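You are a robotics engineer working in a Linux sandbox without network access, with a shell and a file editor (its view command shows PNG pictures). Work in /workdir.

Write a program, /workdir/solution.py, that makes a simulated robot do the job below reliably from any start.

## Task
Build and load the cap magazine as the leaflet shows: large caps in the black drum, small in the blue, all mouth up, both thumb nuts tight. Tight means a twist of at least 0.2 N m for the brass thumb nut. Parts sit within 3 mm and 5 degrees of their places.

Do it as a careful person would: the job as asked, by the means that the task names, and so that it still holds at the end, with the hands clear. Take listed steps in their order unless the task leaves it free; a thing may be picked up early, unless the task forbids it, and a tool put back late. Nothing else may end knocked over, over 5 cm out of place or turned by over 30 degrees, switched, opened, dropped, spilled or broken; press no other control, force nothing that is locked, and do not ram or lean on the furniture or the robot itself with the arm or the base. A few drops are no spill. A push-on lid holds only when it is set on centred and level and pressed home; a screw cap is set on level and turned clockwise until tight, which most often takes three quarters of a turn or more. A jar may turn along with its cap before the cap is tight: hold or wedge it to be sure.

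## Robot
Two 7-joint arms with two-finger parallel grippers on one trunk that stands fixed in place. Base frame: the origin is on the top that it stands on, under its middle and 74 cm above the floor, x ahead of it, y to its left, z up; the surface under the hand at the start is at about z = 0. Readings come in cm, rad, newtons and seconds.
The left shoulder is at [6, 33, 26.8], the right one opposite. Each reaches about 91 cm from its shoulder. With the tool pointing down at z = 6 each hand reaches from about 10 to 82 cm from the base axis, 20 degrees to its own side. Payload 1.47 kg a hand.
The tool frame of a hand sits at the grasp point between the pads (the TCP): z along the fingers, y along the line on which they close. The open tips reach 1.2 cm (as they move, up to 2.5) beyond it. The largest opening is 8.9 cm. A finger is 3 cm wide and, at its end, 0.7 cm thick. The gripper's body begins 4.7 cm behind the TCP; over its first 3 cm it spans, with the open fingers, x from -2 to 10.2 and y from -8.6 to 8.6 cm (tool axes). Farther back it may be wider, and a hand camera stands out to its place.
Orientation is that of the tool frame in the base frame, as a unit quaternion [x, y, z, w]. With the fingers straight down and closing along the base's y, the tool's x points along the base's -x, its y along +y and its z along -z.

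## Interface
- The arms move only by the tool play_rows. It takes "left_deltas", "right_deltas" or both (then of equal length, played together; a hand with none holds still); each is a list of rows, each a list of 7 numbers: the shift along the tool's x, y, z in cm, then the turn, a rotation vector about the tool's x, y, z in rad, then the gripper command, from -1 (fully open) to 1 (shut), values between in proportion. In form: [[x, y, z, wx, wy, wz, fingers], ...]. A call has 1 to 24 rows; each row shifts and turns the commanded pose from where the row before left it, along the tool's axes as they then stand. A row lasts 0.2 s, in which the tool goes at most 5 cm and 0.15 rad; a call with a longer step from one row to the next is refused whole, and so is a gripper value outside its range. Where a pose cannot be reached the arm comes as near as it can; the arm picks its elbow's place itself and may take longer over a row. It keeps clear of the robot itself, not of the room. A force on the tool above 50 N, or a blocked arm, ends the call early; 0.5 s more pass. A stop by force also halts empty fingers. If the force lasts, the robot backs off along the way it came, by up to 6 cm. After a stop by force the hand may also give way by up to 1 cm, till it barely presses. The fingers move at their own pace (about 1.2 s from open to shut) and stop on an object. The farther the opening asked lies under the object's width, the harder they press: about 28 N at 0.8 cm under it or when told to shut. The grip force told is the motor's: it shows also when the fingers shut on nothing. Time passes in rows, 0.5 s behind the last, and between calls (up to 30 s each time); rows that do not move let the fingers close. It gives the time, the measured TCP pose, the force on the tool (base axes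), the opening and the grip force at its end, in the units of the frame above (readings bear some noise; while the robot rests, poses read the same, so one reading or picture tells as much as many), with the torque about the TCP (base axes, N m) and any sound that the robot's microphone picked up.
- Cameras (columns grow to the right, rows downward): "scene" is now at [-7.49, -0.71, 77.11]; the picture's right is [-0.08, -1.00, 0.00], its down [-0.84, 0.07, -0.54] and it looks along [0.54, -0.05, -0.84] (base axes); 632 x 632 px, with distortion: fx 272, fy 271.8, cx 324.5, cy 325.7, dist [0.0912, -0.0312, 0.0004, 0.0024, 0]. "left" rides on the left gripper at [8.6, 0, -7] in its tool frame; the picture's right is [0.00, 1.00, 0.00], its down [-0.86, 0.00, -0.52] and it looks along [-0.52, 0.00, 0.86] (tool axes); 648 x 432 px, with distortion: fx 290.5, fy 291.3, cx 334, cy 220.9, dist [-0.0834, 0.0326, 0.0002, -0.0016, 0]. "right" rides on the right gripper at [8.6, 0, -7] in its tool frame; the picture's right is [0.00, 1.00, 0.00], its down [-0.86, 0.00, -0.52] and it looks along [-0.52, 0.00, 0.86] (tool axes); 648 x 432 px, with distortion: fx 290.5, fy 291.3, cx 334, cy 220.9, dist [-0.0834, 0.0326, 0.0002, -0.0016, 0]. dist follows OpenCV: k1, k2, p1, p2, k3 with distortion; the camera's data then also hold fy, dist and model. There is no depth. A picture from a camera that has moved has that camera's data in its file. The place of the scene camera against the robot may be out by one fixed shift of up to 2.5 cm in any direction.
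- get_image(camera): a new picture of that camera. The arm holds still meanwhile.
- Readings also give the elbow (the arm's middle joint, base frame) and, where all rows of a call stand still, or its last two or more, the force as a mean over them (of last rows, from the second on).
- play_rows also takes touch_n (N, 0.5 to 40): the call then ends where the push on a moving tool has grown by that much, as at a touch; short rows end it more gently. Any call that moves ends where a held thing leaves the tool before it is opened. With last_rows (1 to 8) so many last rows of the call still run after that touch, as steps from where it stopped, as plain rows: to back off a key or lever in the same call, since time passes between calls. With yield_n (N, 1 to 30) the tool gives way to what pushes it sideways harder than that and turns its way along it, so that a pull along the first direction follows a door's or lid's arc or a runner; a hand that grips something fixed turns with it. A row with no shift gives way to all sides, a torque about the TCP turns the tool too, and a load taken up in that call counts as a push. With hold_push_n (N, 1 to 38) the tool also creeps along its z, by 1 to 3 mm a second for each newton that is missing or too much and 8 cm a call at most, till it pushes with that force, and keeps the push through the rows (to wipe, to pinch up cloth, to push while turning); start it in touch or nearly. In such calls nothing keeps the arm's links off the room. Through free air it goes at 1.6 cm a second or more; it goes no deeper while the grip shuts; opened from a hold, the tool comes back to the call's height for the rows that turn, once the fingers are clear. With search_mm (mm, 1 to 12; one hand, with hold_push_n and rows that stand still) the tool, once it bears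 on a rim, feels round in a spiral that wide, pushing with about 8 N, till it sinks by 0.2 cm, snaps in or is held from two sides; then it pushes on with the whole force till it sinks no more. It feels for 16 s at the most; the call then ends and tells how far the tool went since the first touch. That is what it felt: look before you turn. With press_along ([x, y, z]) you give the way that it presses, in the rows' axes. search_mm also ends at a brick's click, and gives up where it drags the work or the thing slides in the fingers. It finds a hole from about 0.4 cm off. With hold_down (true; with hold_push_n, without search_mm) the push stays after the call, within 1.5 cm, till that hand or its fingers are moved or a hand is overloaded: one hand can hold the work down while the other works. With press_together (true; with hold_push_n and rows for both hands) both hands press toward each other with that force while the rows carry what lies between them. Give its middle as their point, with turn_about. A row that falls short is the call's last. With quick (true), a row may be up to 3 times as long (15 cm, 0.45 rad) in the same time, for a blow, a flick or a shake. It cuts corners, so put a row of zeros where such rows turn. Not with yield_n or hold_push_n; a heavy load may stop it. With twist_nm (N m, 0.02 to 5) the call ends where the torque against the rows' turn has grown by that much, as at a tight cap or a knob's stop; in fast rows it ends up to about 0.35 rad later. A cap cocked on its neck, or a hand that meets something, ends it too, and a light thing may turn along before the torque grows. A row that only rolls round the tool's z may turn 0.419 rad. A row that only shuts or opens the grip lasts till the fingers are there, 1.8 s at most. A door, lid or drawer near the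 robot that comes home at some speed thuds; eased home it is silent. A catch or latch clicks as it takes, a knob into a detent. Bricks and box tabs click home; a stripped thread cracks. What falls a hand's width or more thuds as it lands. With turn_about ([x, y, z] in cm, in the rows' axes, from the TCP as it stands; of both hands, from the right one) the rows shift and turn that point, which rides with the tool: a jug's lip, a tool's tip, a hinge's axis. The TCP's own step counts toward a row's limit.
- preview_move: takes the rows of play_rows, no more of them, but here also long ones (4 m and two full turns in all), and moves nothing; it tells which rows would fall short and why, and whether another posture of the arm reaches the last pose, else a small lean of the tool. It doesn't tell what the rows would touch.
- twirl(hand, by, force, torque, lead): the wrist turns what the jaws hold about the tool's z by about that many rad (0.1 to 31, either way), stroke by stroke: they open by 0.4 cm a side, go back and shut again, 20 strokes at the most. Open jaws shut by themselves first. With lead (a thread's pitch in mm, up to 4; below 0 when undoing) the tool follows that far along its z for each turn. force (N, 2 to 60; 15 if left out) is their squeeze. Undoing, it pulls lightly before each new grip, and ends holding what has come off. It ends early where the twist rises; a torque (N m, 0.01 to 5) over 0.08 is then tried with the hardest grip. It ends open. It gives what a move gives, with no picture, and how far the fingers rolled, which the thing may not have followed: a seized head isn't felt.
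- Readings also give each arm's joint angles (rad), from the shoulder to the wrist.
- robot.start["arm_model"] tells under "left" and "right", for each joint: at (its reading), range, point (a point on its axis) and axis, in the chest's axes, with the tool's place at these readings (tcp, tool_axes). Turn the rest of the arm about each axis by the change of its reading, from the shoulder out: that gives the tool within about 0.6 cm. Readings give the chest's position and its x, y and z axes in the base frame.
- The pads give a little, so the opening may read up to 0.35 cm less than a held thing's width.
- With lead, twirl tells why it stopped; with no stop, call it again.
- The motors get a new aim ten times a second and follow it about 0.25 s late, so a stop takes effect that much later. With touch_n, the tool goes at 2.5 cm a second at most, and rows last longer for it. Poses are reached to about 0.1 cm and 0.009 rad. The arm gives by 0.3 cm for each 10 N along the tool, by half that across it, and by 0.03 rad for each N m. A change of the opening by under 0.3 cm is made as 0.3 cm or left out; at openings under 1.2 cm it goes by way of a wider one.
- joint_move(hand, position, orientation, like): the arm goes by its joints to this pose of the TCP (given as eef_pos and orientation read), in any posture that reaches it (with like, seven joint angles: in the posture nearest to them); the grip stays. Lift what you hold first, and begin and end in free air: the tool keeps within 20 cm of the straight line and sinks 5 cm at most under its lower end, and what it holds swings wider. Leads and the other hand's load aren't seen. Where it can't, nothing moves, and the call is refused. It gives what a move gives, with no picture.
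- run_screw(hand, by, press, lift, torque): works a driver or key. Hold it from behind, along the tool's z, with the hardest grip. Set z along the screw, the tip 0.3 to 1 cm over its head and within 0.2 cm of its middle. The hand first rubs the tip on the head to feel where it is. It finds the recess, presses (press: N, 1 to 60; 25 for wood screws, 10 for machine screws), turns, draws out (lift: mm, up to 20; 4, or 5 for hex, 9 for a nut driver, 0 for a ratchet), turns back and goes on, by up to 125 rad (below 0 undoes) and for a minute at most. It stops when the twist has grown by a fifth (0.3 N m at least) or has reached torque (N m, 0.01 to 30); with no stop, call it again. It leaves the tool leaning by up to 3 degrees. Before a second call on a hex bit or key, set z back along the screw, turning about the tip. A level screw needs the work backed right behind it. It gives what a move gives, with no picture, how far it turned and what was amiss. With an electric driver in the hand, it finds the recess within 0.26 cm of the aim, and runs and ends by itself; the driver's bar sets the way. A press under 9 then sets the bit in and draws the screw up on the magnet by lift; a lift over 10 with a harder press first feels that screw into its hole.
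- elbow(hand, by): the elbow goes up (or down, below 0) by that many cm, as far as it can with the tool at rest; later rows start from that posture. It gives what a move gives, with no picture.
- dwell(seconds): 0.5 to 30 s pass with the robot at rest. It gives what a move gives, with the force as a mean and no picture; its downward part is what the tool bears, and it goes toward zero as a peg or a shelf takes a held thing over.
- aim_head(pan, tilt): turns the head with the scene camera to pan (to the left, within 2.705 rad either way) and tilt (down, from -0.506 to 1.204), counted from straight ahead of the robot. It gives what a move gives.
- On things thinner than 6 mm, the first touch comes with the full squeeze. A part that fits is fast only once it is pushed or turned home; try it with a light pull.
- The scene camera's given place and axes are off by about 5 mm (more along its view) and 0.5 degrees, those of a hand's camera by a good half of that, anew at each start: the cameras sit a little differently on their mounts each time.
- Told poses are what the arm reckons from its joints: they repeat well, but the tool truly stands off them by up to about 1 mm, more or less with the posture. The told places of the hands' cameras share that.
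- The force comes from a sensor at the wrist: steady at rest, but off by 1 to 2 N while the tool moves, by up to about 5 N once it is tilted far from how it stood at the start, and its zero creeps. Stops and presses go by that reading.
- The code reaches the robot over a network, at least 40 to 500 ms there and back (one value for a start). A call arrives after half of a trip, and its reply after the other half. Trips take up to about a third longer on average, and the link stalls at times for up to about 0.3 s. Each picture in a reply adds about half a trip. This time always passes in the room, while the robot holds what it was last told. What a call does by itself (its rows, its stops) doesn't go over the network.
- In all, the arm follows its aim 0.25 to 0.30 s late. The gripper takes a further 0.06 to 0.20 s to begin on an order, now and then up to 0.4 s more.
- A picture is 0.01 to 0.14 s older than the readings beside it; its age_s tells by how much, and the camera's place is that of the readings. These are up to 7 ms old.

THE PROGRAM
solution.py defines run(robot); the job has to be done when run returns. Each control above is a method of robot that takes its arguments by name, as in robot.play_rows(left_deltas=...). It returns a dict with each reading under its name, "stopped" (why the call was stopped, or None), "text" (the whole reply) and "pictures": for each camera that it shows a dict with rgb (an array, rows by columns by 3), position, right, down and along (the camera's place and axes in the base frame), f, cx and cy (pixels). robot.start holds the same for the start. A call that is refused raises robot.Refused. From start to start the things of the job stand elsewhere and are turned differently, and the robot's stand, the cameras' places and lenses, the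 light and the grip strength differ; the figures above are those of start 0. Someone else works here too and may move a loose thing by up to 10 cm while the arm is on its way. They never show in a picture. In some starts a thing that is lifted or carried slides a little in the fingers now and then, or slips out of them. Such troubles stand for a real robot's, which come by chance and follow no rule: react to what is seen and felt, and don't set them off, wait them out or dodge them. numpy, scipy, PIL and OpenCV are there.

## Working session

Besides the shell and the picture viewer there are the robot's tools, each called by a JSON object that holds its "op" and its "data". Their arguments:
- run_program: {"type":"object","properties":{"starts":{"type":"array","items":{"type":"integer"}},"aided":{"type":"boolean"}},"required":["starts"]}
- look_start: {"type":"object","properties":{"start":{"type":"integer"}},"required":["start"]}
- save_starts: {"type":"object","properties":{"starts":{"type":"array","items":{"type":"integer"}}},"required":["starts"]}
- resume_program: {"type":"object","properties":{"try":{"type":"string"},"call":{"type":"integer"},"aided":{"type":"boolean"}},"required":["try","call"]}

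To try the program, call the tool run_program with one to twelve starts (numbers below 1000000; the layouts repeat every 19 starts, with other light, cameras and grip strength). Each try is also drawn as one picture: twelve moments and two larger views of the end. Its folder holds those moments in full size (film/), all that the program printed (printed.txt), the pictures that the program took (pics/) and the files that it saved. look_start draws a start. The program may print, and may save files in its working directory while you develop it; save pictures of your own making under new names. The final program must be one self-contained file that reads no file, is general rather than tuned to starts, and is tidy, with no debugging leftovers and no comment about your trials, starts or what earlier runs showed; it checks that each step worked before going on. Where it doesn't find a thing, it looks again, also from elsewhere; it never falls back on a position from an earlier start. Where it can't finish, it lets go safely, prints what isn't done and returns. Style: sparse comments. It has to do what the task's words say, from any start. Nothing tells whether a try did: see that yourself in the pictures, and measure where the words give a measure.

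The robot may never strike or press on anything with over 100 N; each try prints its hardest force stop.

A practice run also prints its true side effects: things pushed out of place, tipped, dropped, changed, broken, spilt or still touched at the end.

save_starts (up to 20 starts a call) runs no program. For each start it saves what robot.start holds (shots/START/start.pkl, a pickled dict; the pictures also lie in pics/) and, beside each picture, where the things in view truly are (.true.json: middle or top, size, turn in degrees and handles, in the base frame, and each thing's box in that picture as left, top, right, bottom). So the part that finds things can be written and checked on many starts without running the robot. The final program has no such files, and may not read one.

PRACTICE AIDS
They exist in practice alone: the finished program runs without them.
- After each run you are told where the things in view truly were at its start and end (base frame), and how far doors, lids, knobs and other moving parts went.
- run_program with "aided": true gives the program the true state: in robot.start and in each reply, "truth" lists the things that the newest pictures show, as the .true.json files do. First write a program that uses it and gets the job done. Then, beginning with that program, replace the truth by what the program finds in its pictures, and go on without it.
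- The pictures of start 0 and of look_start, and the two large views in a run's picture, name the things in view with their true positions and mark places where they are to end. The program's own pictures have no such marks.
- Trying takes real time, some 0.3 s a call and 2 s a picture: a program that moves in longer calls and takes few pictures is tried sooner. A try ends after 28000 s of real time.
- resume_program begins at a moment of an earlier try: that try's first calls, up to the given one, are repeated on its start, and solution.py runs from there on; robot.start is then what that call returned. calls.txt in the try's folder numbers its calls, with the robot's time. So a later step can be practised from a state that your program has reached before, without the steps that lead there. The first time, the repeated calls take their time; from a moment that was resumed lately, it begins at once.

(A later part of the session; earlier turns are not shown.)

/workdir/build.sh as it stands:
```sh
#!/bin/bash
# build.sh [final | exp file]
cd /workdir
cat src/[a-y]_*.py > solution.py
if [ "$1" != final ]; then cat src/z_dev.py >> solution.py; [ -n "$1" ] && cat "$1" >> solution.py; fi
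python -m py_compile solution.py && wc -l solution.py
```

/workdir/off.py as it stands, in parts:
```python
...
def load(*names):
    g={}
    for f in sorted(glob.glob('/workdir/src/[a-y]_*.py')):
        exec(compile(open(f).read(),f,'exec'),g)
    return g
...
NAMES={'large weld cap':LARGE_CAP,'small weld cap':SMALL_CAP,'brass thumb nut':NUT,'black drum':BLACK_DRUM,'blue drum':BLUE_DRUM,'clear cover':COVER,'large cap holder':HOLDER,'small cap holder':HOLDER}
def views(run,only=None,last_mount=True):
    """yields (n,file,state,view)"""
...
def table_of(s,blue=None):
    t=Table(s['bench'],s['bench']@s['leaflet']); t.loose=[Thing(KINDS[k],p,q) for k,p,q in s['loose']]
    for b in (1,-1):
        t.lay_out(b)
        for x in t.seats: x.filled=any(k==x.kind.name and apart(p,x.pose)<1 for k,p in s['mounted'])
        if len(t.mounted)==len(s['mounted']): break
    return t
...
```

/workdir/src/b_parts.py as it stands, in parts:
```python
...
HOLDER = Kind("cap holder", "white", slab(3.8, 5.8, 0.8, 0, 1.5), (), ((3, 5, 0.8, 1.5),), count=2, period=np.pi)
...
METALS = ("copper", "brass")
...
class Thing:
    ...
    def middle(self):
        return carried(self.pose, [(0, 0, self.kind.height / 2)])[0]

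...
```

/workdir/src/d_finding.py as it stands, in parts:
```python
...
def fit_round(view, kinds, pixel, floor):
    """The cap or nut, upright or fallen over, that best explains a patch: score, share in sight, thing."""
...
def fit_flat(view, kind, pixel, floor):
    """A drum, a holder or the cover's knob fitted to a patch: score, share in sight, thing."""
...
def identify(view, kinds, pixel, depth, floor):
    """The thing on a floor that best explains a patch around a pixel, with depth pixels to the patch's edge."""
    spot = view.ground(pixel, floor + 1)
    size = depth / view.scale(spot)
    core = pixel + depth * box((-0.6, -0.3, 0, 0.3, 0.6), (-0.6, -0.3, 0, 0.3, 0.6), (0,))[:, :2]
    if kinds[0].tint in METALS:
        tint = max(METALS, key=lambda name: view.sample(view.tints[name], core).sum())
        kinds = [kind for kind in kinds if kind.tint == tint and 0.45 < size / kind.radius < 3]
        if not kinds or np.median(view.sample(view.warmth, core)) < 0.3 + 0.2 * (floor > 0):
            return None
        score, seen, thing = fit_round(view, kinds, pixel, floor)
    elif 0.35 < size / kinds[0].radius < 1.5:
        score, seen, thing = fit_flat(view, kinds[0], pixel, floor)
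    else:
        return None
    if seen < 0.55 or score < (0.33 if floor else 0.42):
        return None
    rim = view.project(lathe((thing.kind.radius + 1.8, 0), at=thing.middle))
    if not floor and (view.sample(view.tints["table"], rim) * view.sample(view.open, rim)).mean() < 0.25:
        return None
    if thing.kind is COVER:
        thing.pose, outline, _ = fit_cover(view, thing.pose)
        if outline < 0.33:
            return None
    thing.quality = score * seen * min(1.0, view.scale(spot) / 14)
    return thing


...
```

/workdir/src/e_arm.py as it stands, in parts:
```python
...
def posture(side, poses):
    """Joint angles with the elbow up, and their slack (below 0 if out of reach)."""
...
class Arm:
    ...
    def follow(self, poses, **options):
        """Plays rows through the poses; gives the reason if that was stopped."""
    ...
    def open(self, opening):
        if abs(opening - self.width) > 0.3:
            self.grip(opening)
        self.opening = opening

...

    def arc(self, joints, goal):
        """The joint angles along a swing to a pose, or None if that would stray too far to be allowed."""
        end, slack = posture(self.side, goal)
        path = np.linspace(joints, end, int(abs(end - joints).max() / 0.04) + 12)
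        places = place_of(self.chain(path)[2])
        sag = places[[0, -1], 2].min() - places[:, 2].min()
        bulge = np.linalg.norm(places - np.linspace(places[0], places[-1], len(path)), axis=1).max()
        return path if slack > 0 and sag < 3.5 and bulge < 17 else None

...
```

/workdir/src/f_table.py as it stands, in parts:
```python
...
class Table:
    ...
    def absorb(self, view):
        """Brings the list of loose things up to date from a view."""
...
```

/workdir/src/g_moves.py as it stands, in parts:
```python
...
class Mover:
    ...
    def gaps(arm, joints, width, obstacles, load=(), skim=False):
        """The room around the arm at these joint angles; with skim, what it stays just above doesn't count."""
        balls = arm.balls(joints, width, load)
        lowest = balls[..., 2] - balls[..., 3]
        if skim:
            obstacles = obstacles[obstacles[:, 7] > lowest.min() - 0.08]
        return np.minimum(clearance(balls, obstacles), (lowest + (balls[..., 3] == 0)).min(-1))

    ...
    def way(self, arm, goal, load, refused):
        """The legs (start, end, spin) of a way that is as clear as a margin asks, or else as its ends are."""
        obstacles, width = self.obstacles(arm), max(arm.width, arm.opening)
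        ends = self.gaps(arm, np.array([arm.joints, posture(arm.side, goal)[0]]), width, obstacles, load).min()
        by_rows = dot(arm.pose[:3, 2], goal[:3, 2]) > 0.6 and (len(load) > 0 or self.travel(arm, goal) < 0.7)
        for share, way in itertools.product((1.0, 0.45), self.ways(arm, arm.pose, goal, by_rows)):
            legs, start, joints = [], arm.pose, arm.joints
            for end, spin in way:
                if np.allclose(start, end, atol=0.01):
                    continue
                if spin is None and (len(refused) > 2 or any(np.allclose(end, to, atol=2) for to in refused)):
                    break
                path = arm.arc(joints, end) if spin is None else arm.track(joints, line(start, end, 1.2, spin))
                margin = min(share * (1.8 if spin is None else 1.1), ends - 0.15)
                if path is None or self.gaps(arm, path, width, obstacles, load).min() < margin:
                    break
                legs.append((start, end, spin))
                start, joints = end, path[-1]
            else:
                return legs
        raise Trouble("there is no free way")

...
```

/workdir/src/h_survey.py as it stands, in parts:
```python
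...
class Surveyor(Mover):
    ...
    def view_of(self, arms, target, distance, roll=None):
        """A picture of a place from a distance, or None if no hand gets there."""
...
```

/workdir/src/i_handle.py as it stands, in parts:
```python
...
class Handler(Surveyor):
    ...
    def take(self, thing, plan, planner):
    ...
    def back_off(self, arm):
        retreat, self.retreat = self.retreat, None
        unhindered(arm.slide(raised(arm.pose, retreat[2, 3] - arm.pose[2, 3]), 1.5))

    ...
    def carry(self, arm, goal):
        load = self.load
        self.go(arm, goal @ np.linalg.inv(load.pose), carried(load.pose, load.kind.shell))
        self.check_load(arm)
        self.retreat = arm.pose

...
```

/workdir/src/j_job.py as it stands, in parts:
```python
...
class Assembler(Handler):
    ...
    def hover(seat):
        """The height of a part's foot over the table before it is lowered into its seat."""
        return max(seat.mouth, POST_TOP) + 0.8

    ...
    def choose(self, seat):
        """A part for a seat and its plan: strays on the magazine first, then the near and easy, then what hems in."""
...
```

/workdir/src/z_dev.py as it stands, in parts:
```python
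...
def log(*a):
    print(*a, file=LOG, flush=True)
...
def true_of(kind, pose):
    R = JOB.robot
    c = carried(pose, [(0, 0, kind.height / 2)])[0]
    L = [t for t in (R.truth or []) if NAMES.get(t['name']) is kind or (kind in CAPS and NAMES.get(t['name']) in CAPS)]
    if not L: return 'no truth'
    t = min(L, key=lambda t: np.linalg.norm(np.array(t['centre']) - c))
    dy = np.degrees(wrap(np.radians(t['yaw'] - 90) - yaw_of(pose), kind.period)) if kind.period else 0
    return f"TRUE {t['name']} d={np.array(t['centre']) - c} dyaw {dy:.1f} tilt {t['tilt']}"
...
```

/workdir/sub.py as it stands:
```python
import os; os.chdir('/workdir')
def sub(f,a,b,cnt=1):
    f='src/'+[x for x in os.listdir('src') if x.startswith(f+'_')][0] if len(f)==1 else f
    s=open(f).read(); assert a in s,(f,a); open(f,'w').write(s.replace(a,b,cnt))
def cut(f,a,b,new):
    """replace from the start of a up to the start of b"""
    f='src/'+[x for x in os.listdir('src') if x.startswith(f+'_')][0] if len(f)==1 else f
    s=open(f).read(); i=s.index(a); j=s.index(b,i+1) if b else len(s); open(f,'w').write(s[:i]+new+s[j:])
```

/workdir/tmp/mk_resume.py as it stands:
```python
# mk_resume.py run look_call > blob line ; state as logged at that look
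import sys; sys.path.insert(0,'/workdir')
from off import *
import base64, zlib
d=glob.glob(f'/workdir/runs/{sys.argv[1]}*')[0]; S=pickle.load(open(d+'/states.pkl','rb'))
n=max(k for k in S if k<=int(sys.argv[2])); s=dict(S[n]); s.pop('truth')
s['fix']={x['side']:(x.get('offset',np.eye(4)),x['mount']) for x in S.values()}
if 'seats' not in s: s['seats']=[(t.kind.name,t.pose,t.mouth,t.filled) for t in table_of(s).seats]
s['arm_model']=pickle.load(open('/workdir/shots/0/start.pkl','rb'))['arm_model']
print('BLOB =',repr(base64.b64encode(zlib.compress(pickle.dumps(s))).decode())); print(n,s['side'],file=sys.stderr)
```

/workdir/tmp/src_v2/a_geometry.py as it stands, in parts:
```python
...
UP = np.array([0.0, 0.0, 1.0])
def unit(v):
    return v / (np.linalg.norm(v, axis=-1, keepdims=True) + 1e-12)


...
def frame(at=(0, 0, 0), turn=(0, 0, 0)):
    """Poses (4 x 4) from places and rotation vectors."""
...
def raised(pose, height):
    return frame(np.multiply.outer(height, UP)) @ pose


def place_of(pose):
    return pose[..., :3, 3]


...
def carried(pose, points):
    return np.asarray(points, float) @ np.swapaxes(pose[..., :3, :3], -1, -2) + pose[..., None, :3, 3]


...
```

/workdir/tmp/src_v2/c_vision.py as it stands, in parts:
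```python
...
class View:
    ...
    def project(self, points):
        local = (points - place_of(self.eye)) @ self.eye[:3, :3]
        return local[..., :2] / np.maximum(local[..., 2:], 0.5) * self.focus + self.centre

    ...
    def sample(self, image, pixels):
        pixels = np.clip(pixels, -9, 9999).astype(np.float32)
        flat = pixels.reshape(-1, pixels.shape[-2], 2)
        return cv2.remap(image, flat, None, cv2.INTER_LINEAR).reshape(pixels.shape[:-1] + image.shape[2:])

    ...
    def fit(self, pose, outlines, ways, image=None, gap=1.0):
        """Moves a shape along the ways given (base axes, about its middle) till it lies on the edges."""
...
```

```bash
cd /workdir && python - <<'EOF'
from sub import *
sub('d','''    if kinds[0].tint in METALS:
        tint = max(METALS, key=lambda name: view.sample(view.tints[name], core).sum())
        kinds = [kind for kind in kinds if kind.tint == tint and 0.45 < size / kind.radius < 3]
        if not kinds or np.median(view.sample(view.warmth, core)) < 0.3 + 0.2 * (floor > 0):
            return None
        score, seen, thing = fit_round(view, kinds, pixel, floor)
    elif 0.35 < size / kinds[0].radius < 1.5:
        score, seen, thing = fit_flat(view, kinds[0], pixel, floor)
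    else:
        return None
''','''    if kinds[0].tint in METALS:
        tint = max(METALS, key=lambda name: view.sample(view.tints[name], core).sum())
        kinds = [kind for kind in kinds if kind.tint == tint and 0.45 < size / kind.radius < 3]
        bright = np.median(view.sample(view.warmth, core)) > 0.3 + 0.2 * (floor > 0)
        fits = [fit_round(view, kinds, pixel, floor)] if kinds and bright else []
    else:
        fits = [fit_flat(view, kind, pixel, floor) for kind in kinds if 0.35 < size / kind.radius < 1.5]
    score, seen, thing = max(fits, key=lambda fit: fit[0], default=(0, 0, None))
''')
sub('e','''    def arc(self, joints, goal):''','''    def drift(self, joints, pose):
        """How far the upper arm has strayed from its usual posture."""
        return abs(joints - posture(self.side, pose)[0])[:3].max()

    def arc(self, joints, goal):''')
sub('g','''                if path is None or self.gaps(arm, path, width, obstacles, load).min() < margin:
                    break
''','''                if path is None or arm.drift(path[-1], end) > max(0.7, arm.drift(joints, start) + 0.15):
                    break
                if self.gaps(arm, path, width, obstacles, load).min() < margin:
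                    break
''')
EOF
cat > tmp/reg2.py <<'EOF'
# flat things: survey replay on logged views
import sys; sys.path.insert(0,'/workdir')
from off import *
import collections
for run in sys.argv[1:]:
  last=pickle.load(open(glob.glob(f'/workdir/runs/{run}*')[0]+'/states.pkl','rb')).popitem()[1]; C=collections.Counter()
  for n,f,s,v in views(run):
    if s.get('load') or not s['truth']: continue
    tb=table_of(s); tb.bench=last['bench']; tb.loose=[]; tb.absorb(v)
    for t in s['truth']:
        k=NAMES.get(t['name'])
        if k is None or not k.period: continue
        c=np.array(t['centre'])
        if any(x.kind is k for x in tb.mounted) or np.linalg.norm(c-place_of(v.eye))>45 or (c-place_of(v.eye))@v.eye[:3,2]<3: continue
        if v.sample(v.open,v.project(carried(frame(c*(1,1,0)),k.body))).mean()<.9: continue
        g=[x for x in tb.loose if x.kind is k and np.linalg.norm(x.middle[:2]-c[:2])<1]
        C[k.name,bool(g)]+=1
    for x in tb.loose:
        if x.kind.period and len(s['truth'])<16 and not any(NAMES.get(t['name']) is x.kind and np.linalg.norm(np.array(t['centre'][:2])-x.middle[:2])<1.5 for t in s['truth']): C['ghost',x.kind.name]+=1; print(n,x.kind.name,x.middle,round(x.quality,2))
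  print(run,sorted(C.items(),key=str))
EOF
python tmp/reg2.py 018 009 012 010
```

```text
018 [(('black drum', True), 2), (('blue drum', True), 4), (('cap holder', True), 2), (('cover', True), 16)]
009 [(('black drum', True), 1), (('blue drum', True), 2), (('cover', True), 7)]
012 [(('black drum', True), 2), (('blue drum', True), 2), (('cap holder', True), 1), (('cover', True), 10)]
010 [(('black drum', False), 1), (('black drum', True), 3), (('blue drum', True), 2), (('cap holder', False), 3), (('cap holder', True), 2), (('cover', True), 23)]
```

```bash
cd /workdir; grep -n -B2 "held b" runs/018_start7/log.txt | grep picture; grep -n "=== fill black" -B20 runs/018_start7/log.txt | grep picture | tail -1
cat > tmp/drop_body.py <<'EOF'
def drop(job, seat, off, hover=None):
    plan = job.take(*job.choose(seat), lambda thing: job.plan(thing, seat)); arm = plan.arm
    goal = raised(plan.end, job.hover(seat) - plan.end[2, 3])
    way = unit((place_of(goal) - place_of(arm.pose)) * (1, 1, 0))
    job.carry(arm, frame(np.r_[off, 0] - 1.5 * way) @ goal)
    arm.opening = arm.width + 1.6
    arm.follow(frame(np.outer([1.5, 1.5, 1.5], way)) @ arm.pose)
    kind = job.load.kind; at = place_of(arm.pose) * (1, 1, 0); job.load = None
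    job.retreat = raised(arm.pose, 7); job.back_off(arm)
    for roll in (-1.6, 0.0, 1.6):
        job.view_of([arm], at, 24, roll)
    log('  DROPPED', kind.name, off, true_of(kind, frame(at)))
    job.table.loose.append(Thing(HOLDER, frame(at + 6 * UP)))
EOF
mk(){ (python tmp/mk_resume.py 018 $1; cat tmp/drop_body.py; echo "def body(job):"; echo "    S = job.table.seats"; echo "    $2"; echo "def run(robot):"; echo "    harness(robot, body, BLOB)") > tmp/e_res.py; ./build.sh tmp/e_res.py; }; declare -f mk > tmp/mk.sh
mk 80 "job.table.loose.append(Thing(COVER, frame((49.2, 7.5, 0)))); drop(job, S[14], (3.5, 1.0))"
```

```text
107-[61] picture left
128-[75] picture left
1821 solution.py80 left
```

{"op": "resume_program", "data": {"try": "018_start7", "call": 80, "aided": true}}

```text
start 7: the program ran to its end; ended at 199 s after 19 calls; force stops 0; side effects: none; picture: runs/019_start7/film.png
truly, at the start (base frame, cm): black drum middle [48.6, 27.3, 1.3], turned -38.0 degrees; large weld cap middle [37.7, 29.2, 1.0], turned -156.0 degrees; large weld cap middle [36.9, 38.9, 1.0], turned -158.0 degrees; large weld cap middle [20.0, -6.7, 1.0], turned 152.0 degrees; large weld cap middle [21.5, 8.5, 1.0], turned 68.0 degrees; large weld cap middle [16.0, 10.7, 1.0], turned 86.0 degrees; blue drum middle [48.5, -11.3, 1.3], turned -171.0 degrees; small weld cap middle [15.9, -22.4, 0.8], turned 166.0 degrees; small weld cap middle [9.4, -6.3, 0.8], turned 23.0 degrees; small weld cap middle [15.8, -3.3, 0.8], turned 13.0 degrees; small weld cap middle [24.7, -25.9, 0.8], turned -11.0 degrees; small weld cap middle [33.9, 20.8, 0.8], turned 151.0 degrees; small weld cap middle [43.8, -25.8, 0.8], turned -123.0 degrees; clear cover middle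 [49.2, 7.5, 1.6], turned -90.0 degrees; brass thumb nut middle [23.2, 14.0, 0.9], turned 124.0 degrees; brass thumb nut middle [26.8, 1.9, 0.9], turned -123.0 degrees
truly, at the end (base frame, cm): black drum middle [35.0, 12.6, 2.7], turned -91.0 degrees; large weld cap middle [37.7, 29.2, 1.0], turned -156.0 degrees; large weld cap middle [36.9, 38.9, 1.0], turned -158.0 degrees; large weld cap middle [20.0, -6.7, 1.0], turned 152.0 degrees; large weld cap middle [21.5, 8.5, 1.0], turned 68.0 degrees; large weld cap middle [16.0, 10.7, 1.0], turned 86.0 degrees; large weld cap middle [19.9, 32.5, 1.0], turned 97.0 degrees; blue drum middle [35.0, 1.4, 2.7], turned -149.0 degrees; small weld cap middle [15.9, -22.4, 0.8], turned 166.0 degrees; small weld cap middle [9.4, -6.3, 0.8], turned 23.0 degrees; small weld cap middle [15.8, -3.3, 0.8], turned 13.0 degrees; small weld cap middle [24.7, -25.9, 0.8], turned -11.0 degrees; small weld cap middle [33.9, 20.8, 0.8], turned 151.0 degrees; small weld cap middle [43.8, -25.8, 0.8], turned -123.0 degrees; clear cover middle [43.2, 8.8, 3.3], turned -90.0 degrees; brass thumb nut middle [23.2, 14.0, 0.9], turned 124.0 degrees
Not mounted: large cap, large cap, large cap, large cap, large cap, large cap, small cap, small cap, small cap, small cap, small cap, small cap, cover, thumb nut, thumb nut. Last trouble: .
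t 198.8 troubles []
```

```bash
cd /workdir; ls; ls src runs; wc -l src/*.py; cat build.sh
```

```text
__pycache__
build.sh
exp_head.py
geo1.py
geo2.py
geo3.py
geo4.py
kin0.py
lg.sh
mont.py
off.py
pics
runs
shots
solution.py
src
start0
sub.py
tmp
vis0.py
runs:
002_start5
003_start5
005_start5
006_start5
007_start10
007_start24
007_start3
007_start5
008_start12
008_start8
009_start5
010_start8
011_start8
012_start13
013_start13
014_start5
015_start12
016_start15
017_start13
018_start7
019_start7

src:
a_geometry.py
b_parts.py
c_vision.py
d_finding.py
e_arm.py
f_table.py
g_moves.py
h_survey.py
i_handle.py
j_job.py
z_dev.py
   91 src/a_geometry.py
  111 src/b_parts.py
  155 src/c_vision.py
  198 src/d_finding.py
  278 src/e_arm.py
  169 src/f_table.py
  148 src/g_moves.py
  121 src/h_survey.py
  253 src/i_handle.py
  166 src/j_job.py
  112 src/z_dev.py
 1802 total
#!/bin/bash
# build.sh [final | exp file]
cd /workdir
cat src/[a-y]_*.py > solution.py
if [ "$1" != final ]; then cat src/z_dev.py >> solution.py; [ -n "$1" ] && cat "$1" >> solution.py; fi
python -m py_compile solution.py && wc -l solution.py
```

```bash
cd /workdir; cat src/a_*.py src/b_*.py src/c_*.py
```

```text
"""Builds and loads the cap magazine: drums, caps, cover, thumb nuts. Lengths in cm, angles in rad."""
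import itertools
from dataclasses import dataclass
from functools import cached_property

import cv2
import numpy as np
from scipy.optimize import least_squares
from scipy.spatial.transform import Rotation

UP = np.array([0.0, 0.0, 1.0])


def unit(v):
    return v / (np.linalg.norm(v, axis=-1, keepdims=True) + 1e-12)


def dot(a, b):
    return (a * b).sum(-1)


def cross(a, b):
    return a[..., [1, 2, 0]] * b[..., [2, 0, 1]] - a[..., [2, 0, 1]] * b[..., [1, 2, 0]]


def wrap(angle, period=2 * np.pi):
    return (angle + period / 2) % period - period / 2


def ramp(value, low, high):
    return np.clip((value - low) / (high - low), 0, 1)


def frame(at=(0, 0, 0), turn=(0, 0, 0)):
    """Poses (4 x 4) from places and rotation vectors."""
    at, turn = np.broadcast_arrays(np.asarray(at, float), np.asarray(turn, float))
    pose = np.zeros(at.shape[:-1] + (4, 4))
    pose[..., :3, :3] = Rotation.from_rotvec(turn.reshape(-1, 3).copy()).as_matrix().reshape(at.shape + (3,))
    pose[..., :3, 3] = at
    pose[..., 3, 3] = 1
    return pose


def yawed(angle):
    return frame(turn=np.multiply.outer(angle, UP))


def pitched(angle):
    return frame(turn=np.multiply.outer(angle, (0, 1, 0)))


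def raised(pose, height):
    return frame(np.multiply.outer(height, UP)) @ pose


def place_of(pose):
    return pose[..., :3, 3]


def turn_of(pose):
    return Rotation.from_matrix(pose[..., :3, :3]).as_rotvec()


def yaw_of(pose):
    return np.arctan2(-pose[..., 0, 1], pose[..., 1, 1])


def apart(a, b):
    """Distance over the table between two poses."""
    return np.linalg.norm((place_of(a) - place_of(b))[..., :2], axis=-1)


def carried(pose, points):
    return np.asarray(points, float) @ np.swapaxes(pose[..., :3, :3], -1, -2) + pose[..., None, :3, 3]


def box(xs, ys, zs):
    return np.array(list(itertools.product(xs, ys, zs)), float)


def lathe(*profile, at=(0, 0), sides=36):
    """Points of a round body from its (radius, height) pairs."""
    a = np.arange(sides) * 2 * np.pi / sides
    return np.vstack([np.c_[at[0] + r * np.cos(a), at[1] + r * np.sin(a), np.full(sides, z)] for r, z in profile])


def slab(half_x, half_y, corner, *heights):
    """Points of a plate with round corners."""
    centres = itertools.product((corner - half_x, half_x - corner), (corner - half_y, half_y - corner))
    return np.vstack([lathe(*[(corner, z) for z in heights], at=at) for at in centres])


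# The things of the job. Each has its origin in the middle of its foot.

@dataclass(frozen=True, eq=False)
class Kind:
    name: str
    tint: str
    body: np.ndarray        # the convex piece that shows in that tint
    edges: tuple            # convex outlines for a fine fit
    solids: tuple           # prisms to keep clear of: half x, half y, corner radius, top
    count: int = 1
    period: float = 0.0     # turn after which it looks the same, 0 if round
    width: float = 0.0      # where it is gripped
    floor: float = 0.0      # height of the finger tips over its foot
    clear: float = 0.55     # least score of a fine fit

    @property
    def height(self):
        return max(solid[3] for solid in self.solids)

    @cached_property
    def radius(self):
        return np.linalg.norm(self.body[:, :2], axis=1).max()

    @cached_property
    def shell(self):
        """Points over its foot and around its rim."""
        if not self.period:
            return self.body[::3]
        half_x, half_y, corner, top = self.solids[0]
        grid = box(np.arange(-12, 12.1, 1.5), np.arange(-12, 12.1, 1.5), (0,))
        inside = np.linalg.norm(np.maximum(abs(grid[:, :2]) - (half_x, half_y), 0), axis=1) < corner
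        rim = np.unique(slab(half_x + corner, half_y + corner, corner, 0, top).round(3), axis=0)
        return np.vstack([grid[inside], rim[::3]])


BASE_TOP, DISC_TOP, POST_TOP, STUD_TOP = 1.4, 1.4, 4.1, 5.6
POST_OFFSET, POCKET_RING, NUT_FOOT = 5.6, 3.6, 4.6
POCKETS = yawed(np.radians([90, 30, 150, -30, -150, -90])) @ frame((POCKET_RING, 0, 0))
SCREWS = box((-5.2, 5.2), (-11.6, 11.6), (BASE_TOP,))
LABELS = box((-5.6, 5.6), (-POST_OFFSET, POST_OFFSET), (BASE_TOP,))


def cap(name, radius, height, floor):
    dome = [(radius * np.sin(a), radius * (1 - np.cos(a))) for a in (0.4, 0.8, 1.2, np.pi / 2)]
    body = lathe(*dome, (radius, height))
    return Kind(name, "copper", body, (body, lathe((0.78 * radius, height))), ((0, 0, radius, height),),
                count=6, width=2 * radius, floor=floor)


def drum(name, tint, pocket):
    body = lathe((4.9, 0), (4.9, DISC_TOP), sides=60)
    pockets = [lathe((pocket, DISC_TOP), at=at[:2]) for at in place_of(POCKETS)]
    return Kind(name, tint, body, (body, *pockets), ((0, 0, 4.9, DISC_TOP), (0, 0, 1.3, 2.6)),
                period=np.pi / 3, width=2.6, floor=1.5)


LARGE_CAP = cap("large cap", 0.8, 2.0, 0.8)
SMALL_CAP = cap("small cap", 0.65, 1.6, 0.65)
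BLACK_DRUM = drum("black drum", "dark", 0.9)
BLUE_DRUM = drum("blue drum", "blue", 0.75)
KNOB = lathe((0.7, 0.5), (1.16, 1.5), (1.16, 2.95))
PANE = (slab(5.2, 11, 4, 0.4), *[lathe((1.05, 0.4), at=(0, y)) for y in (-9.15, 9.15)])
COVER = Kind("cover", "dark", KNOB, (*PANE, KNOB), ((1.2, 7, 4, 0.45), (0, 0, 1.2, 3.1)),
             period=np.pi, width=2.4, floor=1.2, clear=0.38)
NUT_BODY = lathe((0.9, 0), (1.35, 0.7), (1.35, 1.8))
NUT = Kind("thumb nut", "brass", NUT_BODY, (NUT_BODY, lathe((0.43, 1.8))), ((0, 0, 1.35, 1.8),),
           count=2, width=2.7, floor=0.6)
HOLDER = Kind("cap holder", "white", slab(3.8, 5.8, 0.8, 0, 1.5), (), ((3, 5, 0.8, 1.5),), count=2, period=np.pi)
BASE = Kind("base", "copper", slab(6.4, 12.8, 1.2, 0, BASE_TOP), (), ((5.2, 11.6, 1.2, BASE_TOP),), period=np.pi)
POST = lathe((0.85, BASE_TOP), (0.85, POST_TOP), (0.45, STUD_TOP))
SCREW = lathe((0.47, 0.03))
LEAFLET_LEAN, LEAFLET_DEPTH, LEAFLET_TOP = 13.4, 19.3, 26.5
LEAFLET = np.vstack([box((x,), np.linspace(-21, 21, 8), (z,)) for x, z in (
    *np.outer(np.linspace(0, 1, 7), (LEAFLET_LEAN, LEAFLET_TOP)), (LEAFLET_DEPTH, 0))])
METALS = ("copper", "brass")
DRUMS = (BLACK_DRUM, BLUE_DRUM)
CAPS = (LARGE_CAP, SMALL_CAP)
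POCKET_FLOORS = (1.7, 1.9)
LOOSE = (*DRUMS, COVER, HOLDER, NUT, *CAPS)


@dataclass(eq=False)
class Thing:
    kind: Kind
    pose: np.ndarray
    quality: float = 1.0
    disturbed: bool = True      # it may have been dropped or set down, and so may lean

    @property
    def middle(self):
        return carried(self.pose, [(0, 0, self.kind.height / 2)])[0]

    @property
    def bottom(self):
        return carried(self.pose, self.kind.shell)[:, 2].min()

    @property
    def upright(self):
        return self.pose[2, 2] > 0.999

    @property
    def on_table(self):
        return self.bottom < 0.2 and (self.upright or not self.kind.period)


@dataclass(eq=False)
class Seat(Thing):
    """A part's place in the magazine."""
    mouth: float = STUD_TOP     # height at which the part's foot meets its guide
    filled: bool = False

# Seeing.

def slides(reach, turn=0.0):
    """Ways in which a fit may shift and turn a thing that rests on a level surface."""
    return np.diag([reach, reach, 0, 0, 0, float(turn)])[[0, 1, 5] if turn else [0, 1]]


class View:
    """A picture, freed of its distortion, with the pose of its camera."""

    def __init__(self, picture):
        self.focus = np.array([picture["f"], picture["fy"]], float)
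        self.centre = np.array([picture["cx"], picture["cy"]], float)
        lens = np.diag([*self.focus, 1.0])
        lens[:2, 2] = self.centre
        self.size = picture["rgb"].shape[:2]
        maps = cv2.initUndistortRectifyMap(lens, np.array(picture["dist"], float), None, lens,
                                           self.size[::-1], cv2.CV_32FC1)
        rgb = cv2.remap(picture["rgb"], *maps, cv2.INTER_CUBIC, borderMode=cv2.BORDER_REPLICATE)
        self.colour = np.log(cv2.GaussianBlur(rgb.astype(np.float32), (0, 0), 0.6) + 8)
        axes = np.array([picture["right"], picture["down"], picture["along"]], float).T
        self.eye = self.told = frame(picture["position"], Rotation.from_matrix(axes).as_rotvec())
        self.open = np.zeros(self.size, np.float32)
        self.open[2:-2, 2:-2] = 1
        self.tints = self.redness = self.light = self.warmth = None

    def correct(self, offset, mount):
        self.eye = offset @ self.told @ mount

    def project(self, points):
        local = (points - place_of(self.eye)) @ self.eye[:3, :3]
        return local[..., :2] / np.maximum(local[..., 2:], 0.5) * self.focus + self.centre

    def ground(self, pixels, height=0.0):
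        """Where the rays through these pixels meet a level plane."""
        flat = (np.asarray(pixels, float) - self.centre) / self.focus
        rays = np.concatenate([flat, np.ones_like(flat[..., :1])], -1) @ self.eye[:3, :3].T
        return place_of(self.eye) + rays * (height - self.eye[2, 3]) / np.minimum(rays[..., 2:], -1e-3)

    def scale(self, point):
        """Pixels to the centimetre at a point."""
        return self.focus[0] / max(1.0, dot(point - place_of(self.eye), self.eye[:3, 2]))

    def sample(self, image, pixels):
        pixels = np.clip(pixels, -9, 9999).astype(np.float32)
        flat = pixels.reshape(-1, pixels.shape[-2], 2)
        return cv2.remap(image, flat, None, cv2.INTER_LINEAR).reshape(pixels.shape[:-1] + image.shape[2:])

    def shadow(self, cloud, grow=0):
        """The pixels that a convex cloud of points covers."""
        mask = np.zeros(self.size, np.uint8)
        cloud = cloud[(cloud - place_of(self.eye)) @ self.eye[:3, 2] > 0.5]
        if len(cloud) > 2:
            hull = cv2.convexHull(self.project(cloud).round().astype(np.int32))
            cv2.fillConvexPoly(mask, hull, 1)
            if grow:
                cv2.polylines(mask, [hull], True, 1, 2 * grow)
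        return mask > 0

    def hide(self, clouds, grow=2):
        for cloud in clouds:
            self.open[self.shadow(cloud, grow)] = 0

    def grade(self):
        """Rates each pixel for each tint, with the table's colour as the reference."""
        warmth = self.colour[..., 0] - self.colour[..., 2]
        grid = np.mgrid[0:self.size[0]:4, 0:self.size[1]:4]
        spots = self.ground(np.stack(grid[::-1], -1))
        near = (spots[..., 0] > -5) & (spots[..., 0] < 85) & (abs(spots[..., 1]) < 50) & (self.open[::4, ::4] > 0)
        plain = (warmth[::4, ::4] < 0.05) & (self.colour[::4, ::4, 0] > np.log(65))
        chosen = near & plain if (near & plain).sum() > 200 else np.ones_like(near)
        bluer = chosen & (warmth[::4, ::4] <= np.percentile(warmth[::4, ::4][chosen], 70))
        red, green, blue = np.moveaxis(self.colour - np.median(self.colour[::4, ::4][bluer], axis=0), -1, 0)
        warm = red - blue
        glare = cv2.dilate((warm > 0.45).astype(np.uint8), np.ones((7, 7))) * np.maximum(red - 0.1, 0)
        metal = ramp(warm + glare, 0.11, 0.56)
        yellow = ramp(green - blue - 0.6 * warm, -0.03, 0.03)
        self.redness, self.light, self.warmth = red - green, red, warm
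        self.tints = {
            "metal": metal,
            "copper": metal * (1 - yellow),
            "brass": metal * yellow,
            "hollow": ramp(self.redness, 0.7, 1.1),
            "blue": ramp(-warm, 0.2, 0.5),
            "dark": ramp(2 * warm - blue, 0.55, 0.95) * (1 - ramp(warm, 0.3, 0.45)),
            "white": ramp(red + warm, 0.2, 0.5) * (1 - ramp(warm, 0.35, 0.5)),
            "table": (1 - ramp(abs(warm), 0.08, 0.2)) * (1 - ramp(abs(green), 0.5, 0.8)),
        }

    def discount(self, orange):
        """Keeps as metal only what is not dark and, in the pixels where the base shows, paler than the base."""
        around = cv2.morphologyEx(cv2.medianBlur(self.redness, 5), cv2.MORPH_CLOSE, np.ones((41, 41)))
        keep = np.where(orange, ramp(np.minimum(around, 0.95) - self.redness, 0.08, 0.28), 1).astype(np.float32)
        keep *= ramp(self.light, -0.9, -0.55)
        for tint in ("metal", *METALS):
            self.tints[tint] = self.tints[tint] * keep
        self.tints["hollow"] = self.tints["hollow"] * ~orange

    def contour(self, pose, outlines):
        """Points along the outlines as this view sees them, and their outward normals in the picture."""
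        points, normals = [], []
        for cloud in outlines:
            pixels = self.project(carried(pose, cloud))
            ring = cv2.convexHull(pixels.astype(np.float32), returnPoints=False)[:, 0]
            ring = np.append(ring, ring[0])
            sides = np.diff(pixels[ring], axis=0)
            run = np.r_[0, np.cumsum(np.linalg.norm(sides, axis=1) + 1e-9)]
            at = np.linspace(0, run[-1], int(np.clip(4 * np.sqrt(run[-1]), 20, 120)), endpoint=False)
            points.append(np.stack([np.interp(at, run, axis) for axis in cloud[ring].T], -1))
            normals.append(unit(sides[np.searchsorted(run, at, "right") - 1])[:, ::-1] * (1, -1))
        return np.vstack(points), np.vstack(normals)

    def rate(self, poses, points, normals, image, gap):
        """How well poses put a contour on edges (0 to 1), and how much of it is in sight."""
        pixels = self.project(carried(poses, points))
        inner, outer = pixels - gap * normals, pixels + gap * normals
        seen = self.sample(self.open, inner) * self.sample(self.open, outer)
        step = self.sample(image, inner) - self.sample(image, outer)
        if image.ndim == 3:
            step = np.linalg.norm(step, axis=-1)
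            step = step / (step + 0.15)
        return (step * seen).sum(-1) / (seen.sum(-1) + 0.03 * len(points)), seen.mean(-1)

    def fit(self, pose, outlines, ways, image=None, gap=1.0):
        """Moves a shape along the ways given (base axes, about its middle) till it lies on the edges."""
        image = self.colour if image is None else image
        grid = np.array(list(itertools.product((0, -0.5, 0.5, -1, 1), repeat=len(ways))))
        middle = outlines[0].mean(0)
        size = np.linalg.norm(outlines[0] - middle, axis=1).max()
        while True:
            pivot = carried(pose, [middle])[0]
            stride = 0.5 * self.scale(pivot) * (np.linalg.norm(ways[:, :3], axis=1)
                                                + size * np.linalg.norm(ways[:, 3:], axis=1)).max()
            steps = grid @ ways
            poses = frame(pivot + steps[:, :3], steps[:, 3:]) @ frame(-pivot) @ pose
            scores, seen = self.rate(poses, *self.contour(pose, outlines), image, max(gap, 0.7 * stride))
            best = scores.argmax()
            pose, ways = poses[best], ways * 0.5
            if stride < 0.3:
                return pose, float(scores[best]), float(seen[best])

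    def blobs(self, mask):
        """The outlines of a mask's patches, largest first."""
        found, _ = cv2.findContours((mask * self.open > 0.5).astype(np.uint8), cv2.RETR_EXTERNAL,
                                    cv2.CHAIN_APPROX_NONE)
        return sorted((c[:, 0] for c in found if len(c) > 8), key=cv2.contourArea, reverse=True)

    def footprint(self, blob, height):
        """Pose (long side along y) and side lengths of the rectangle around a patch."""
        corners = cv2.boxPoints(cv2.minAreaRect(self.ground(blob, height)[:, :2].astype(np.float32)))
        short, long = sorted((corners[1] - corners[0], corners[2] - corners[1]), key=np.linalg.norm)
        pose = frame((*corners.mean(0), 0), np.arctan2(-long[0], long[1]) * UP)
        return pose, np.linalg.norm(short), np.linalg.norm(long)
```

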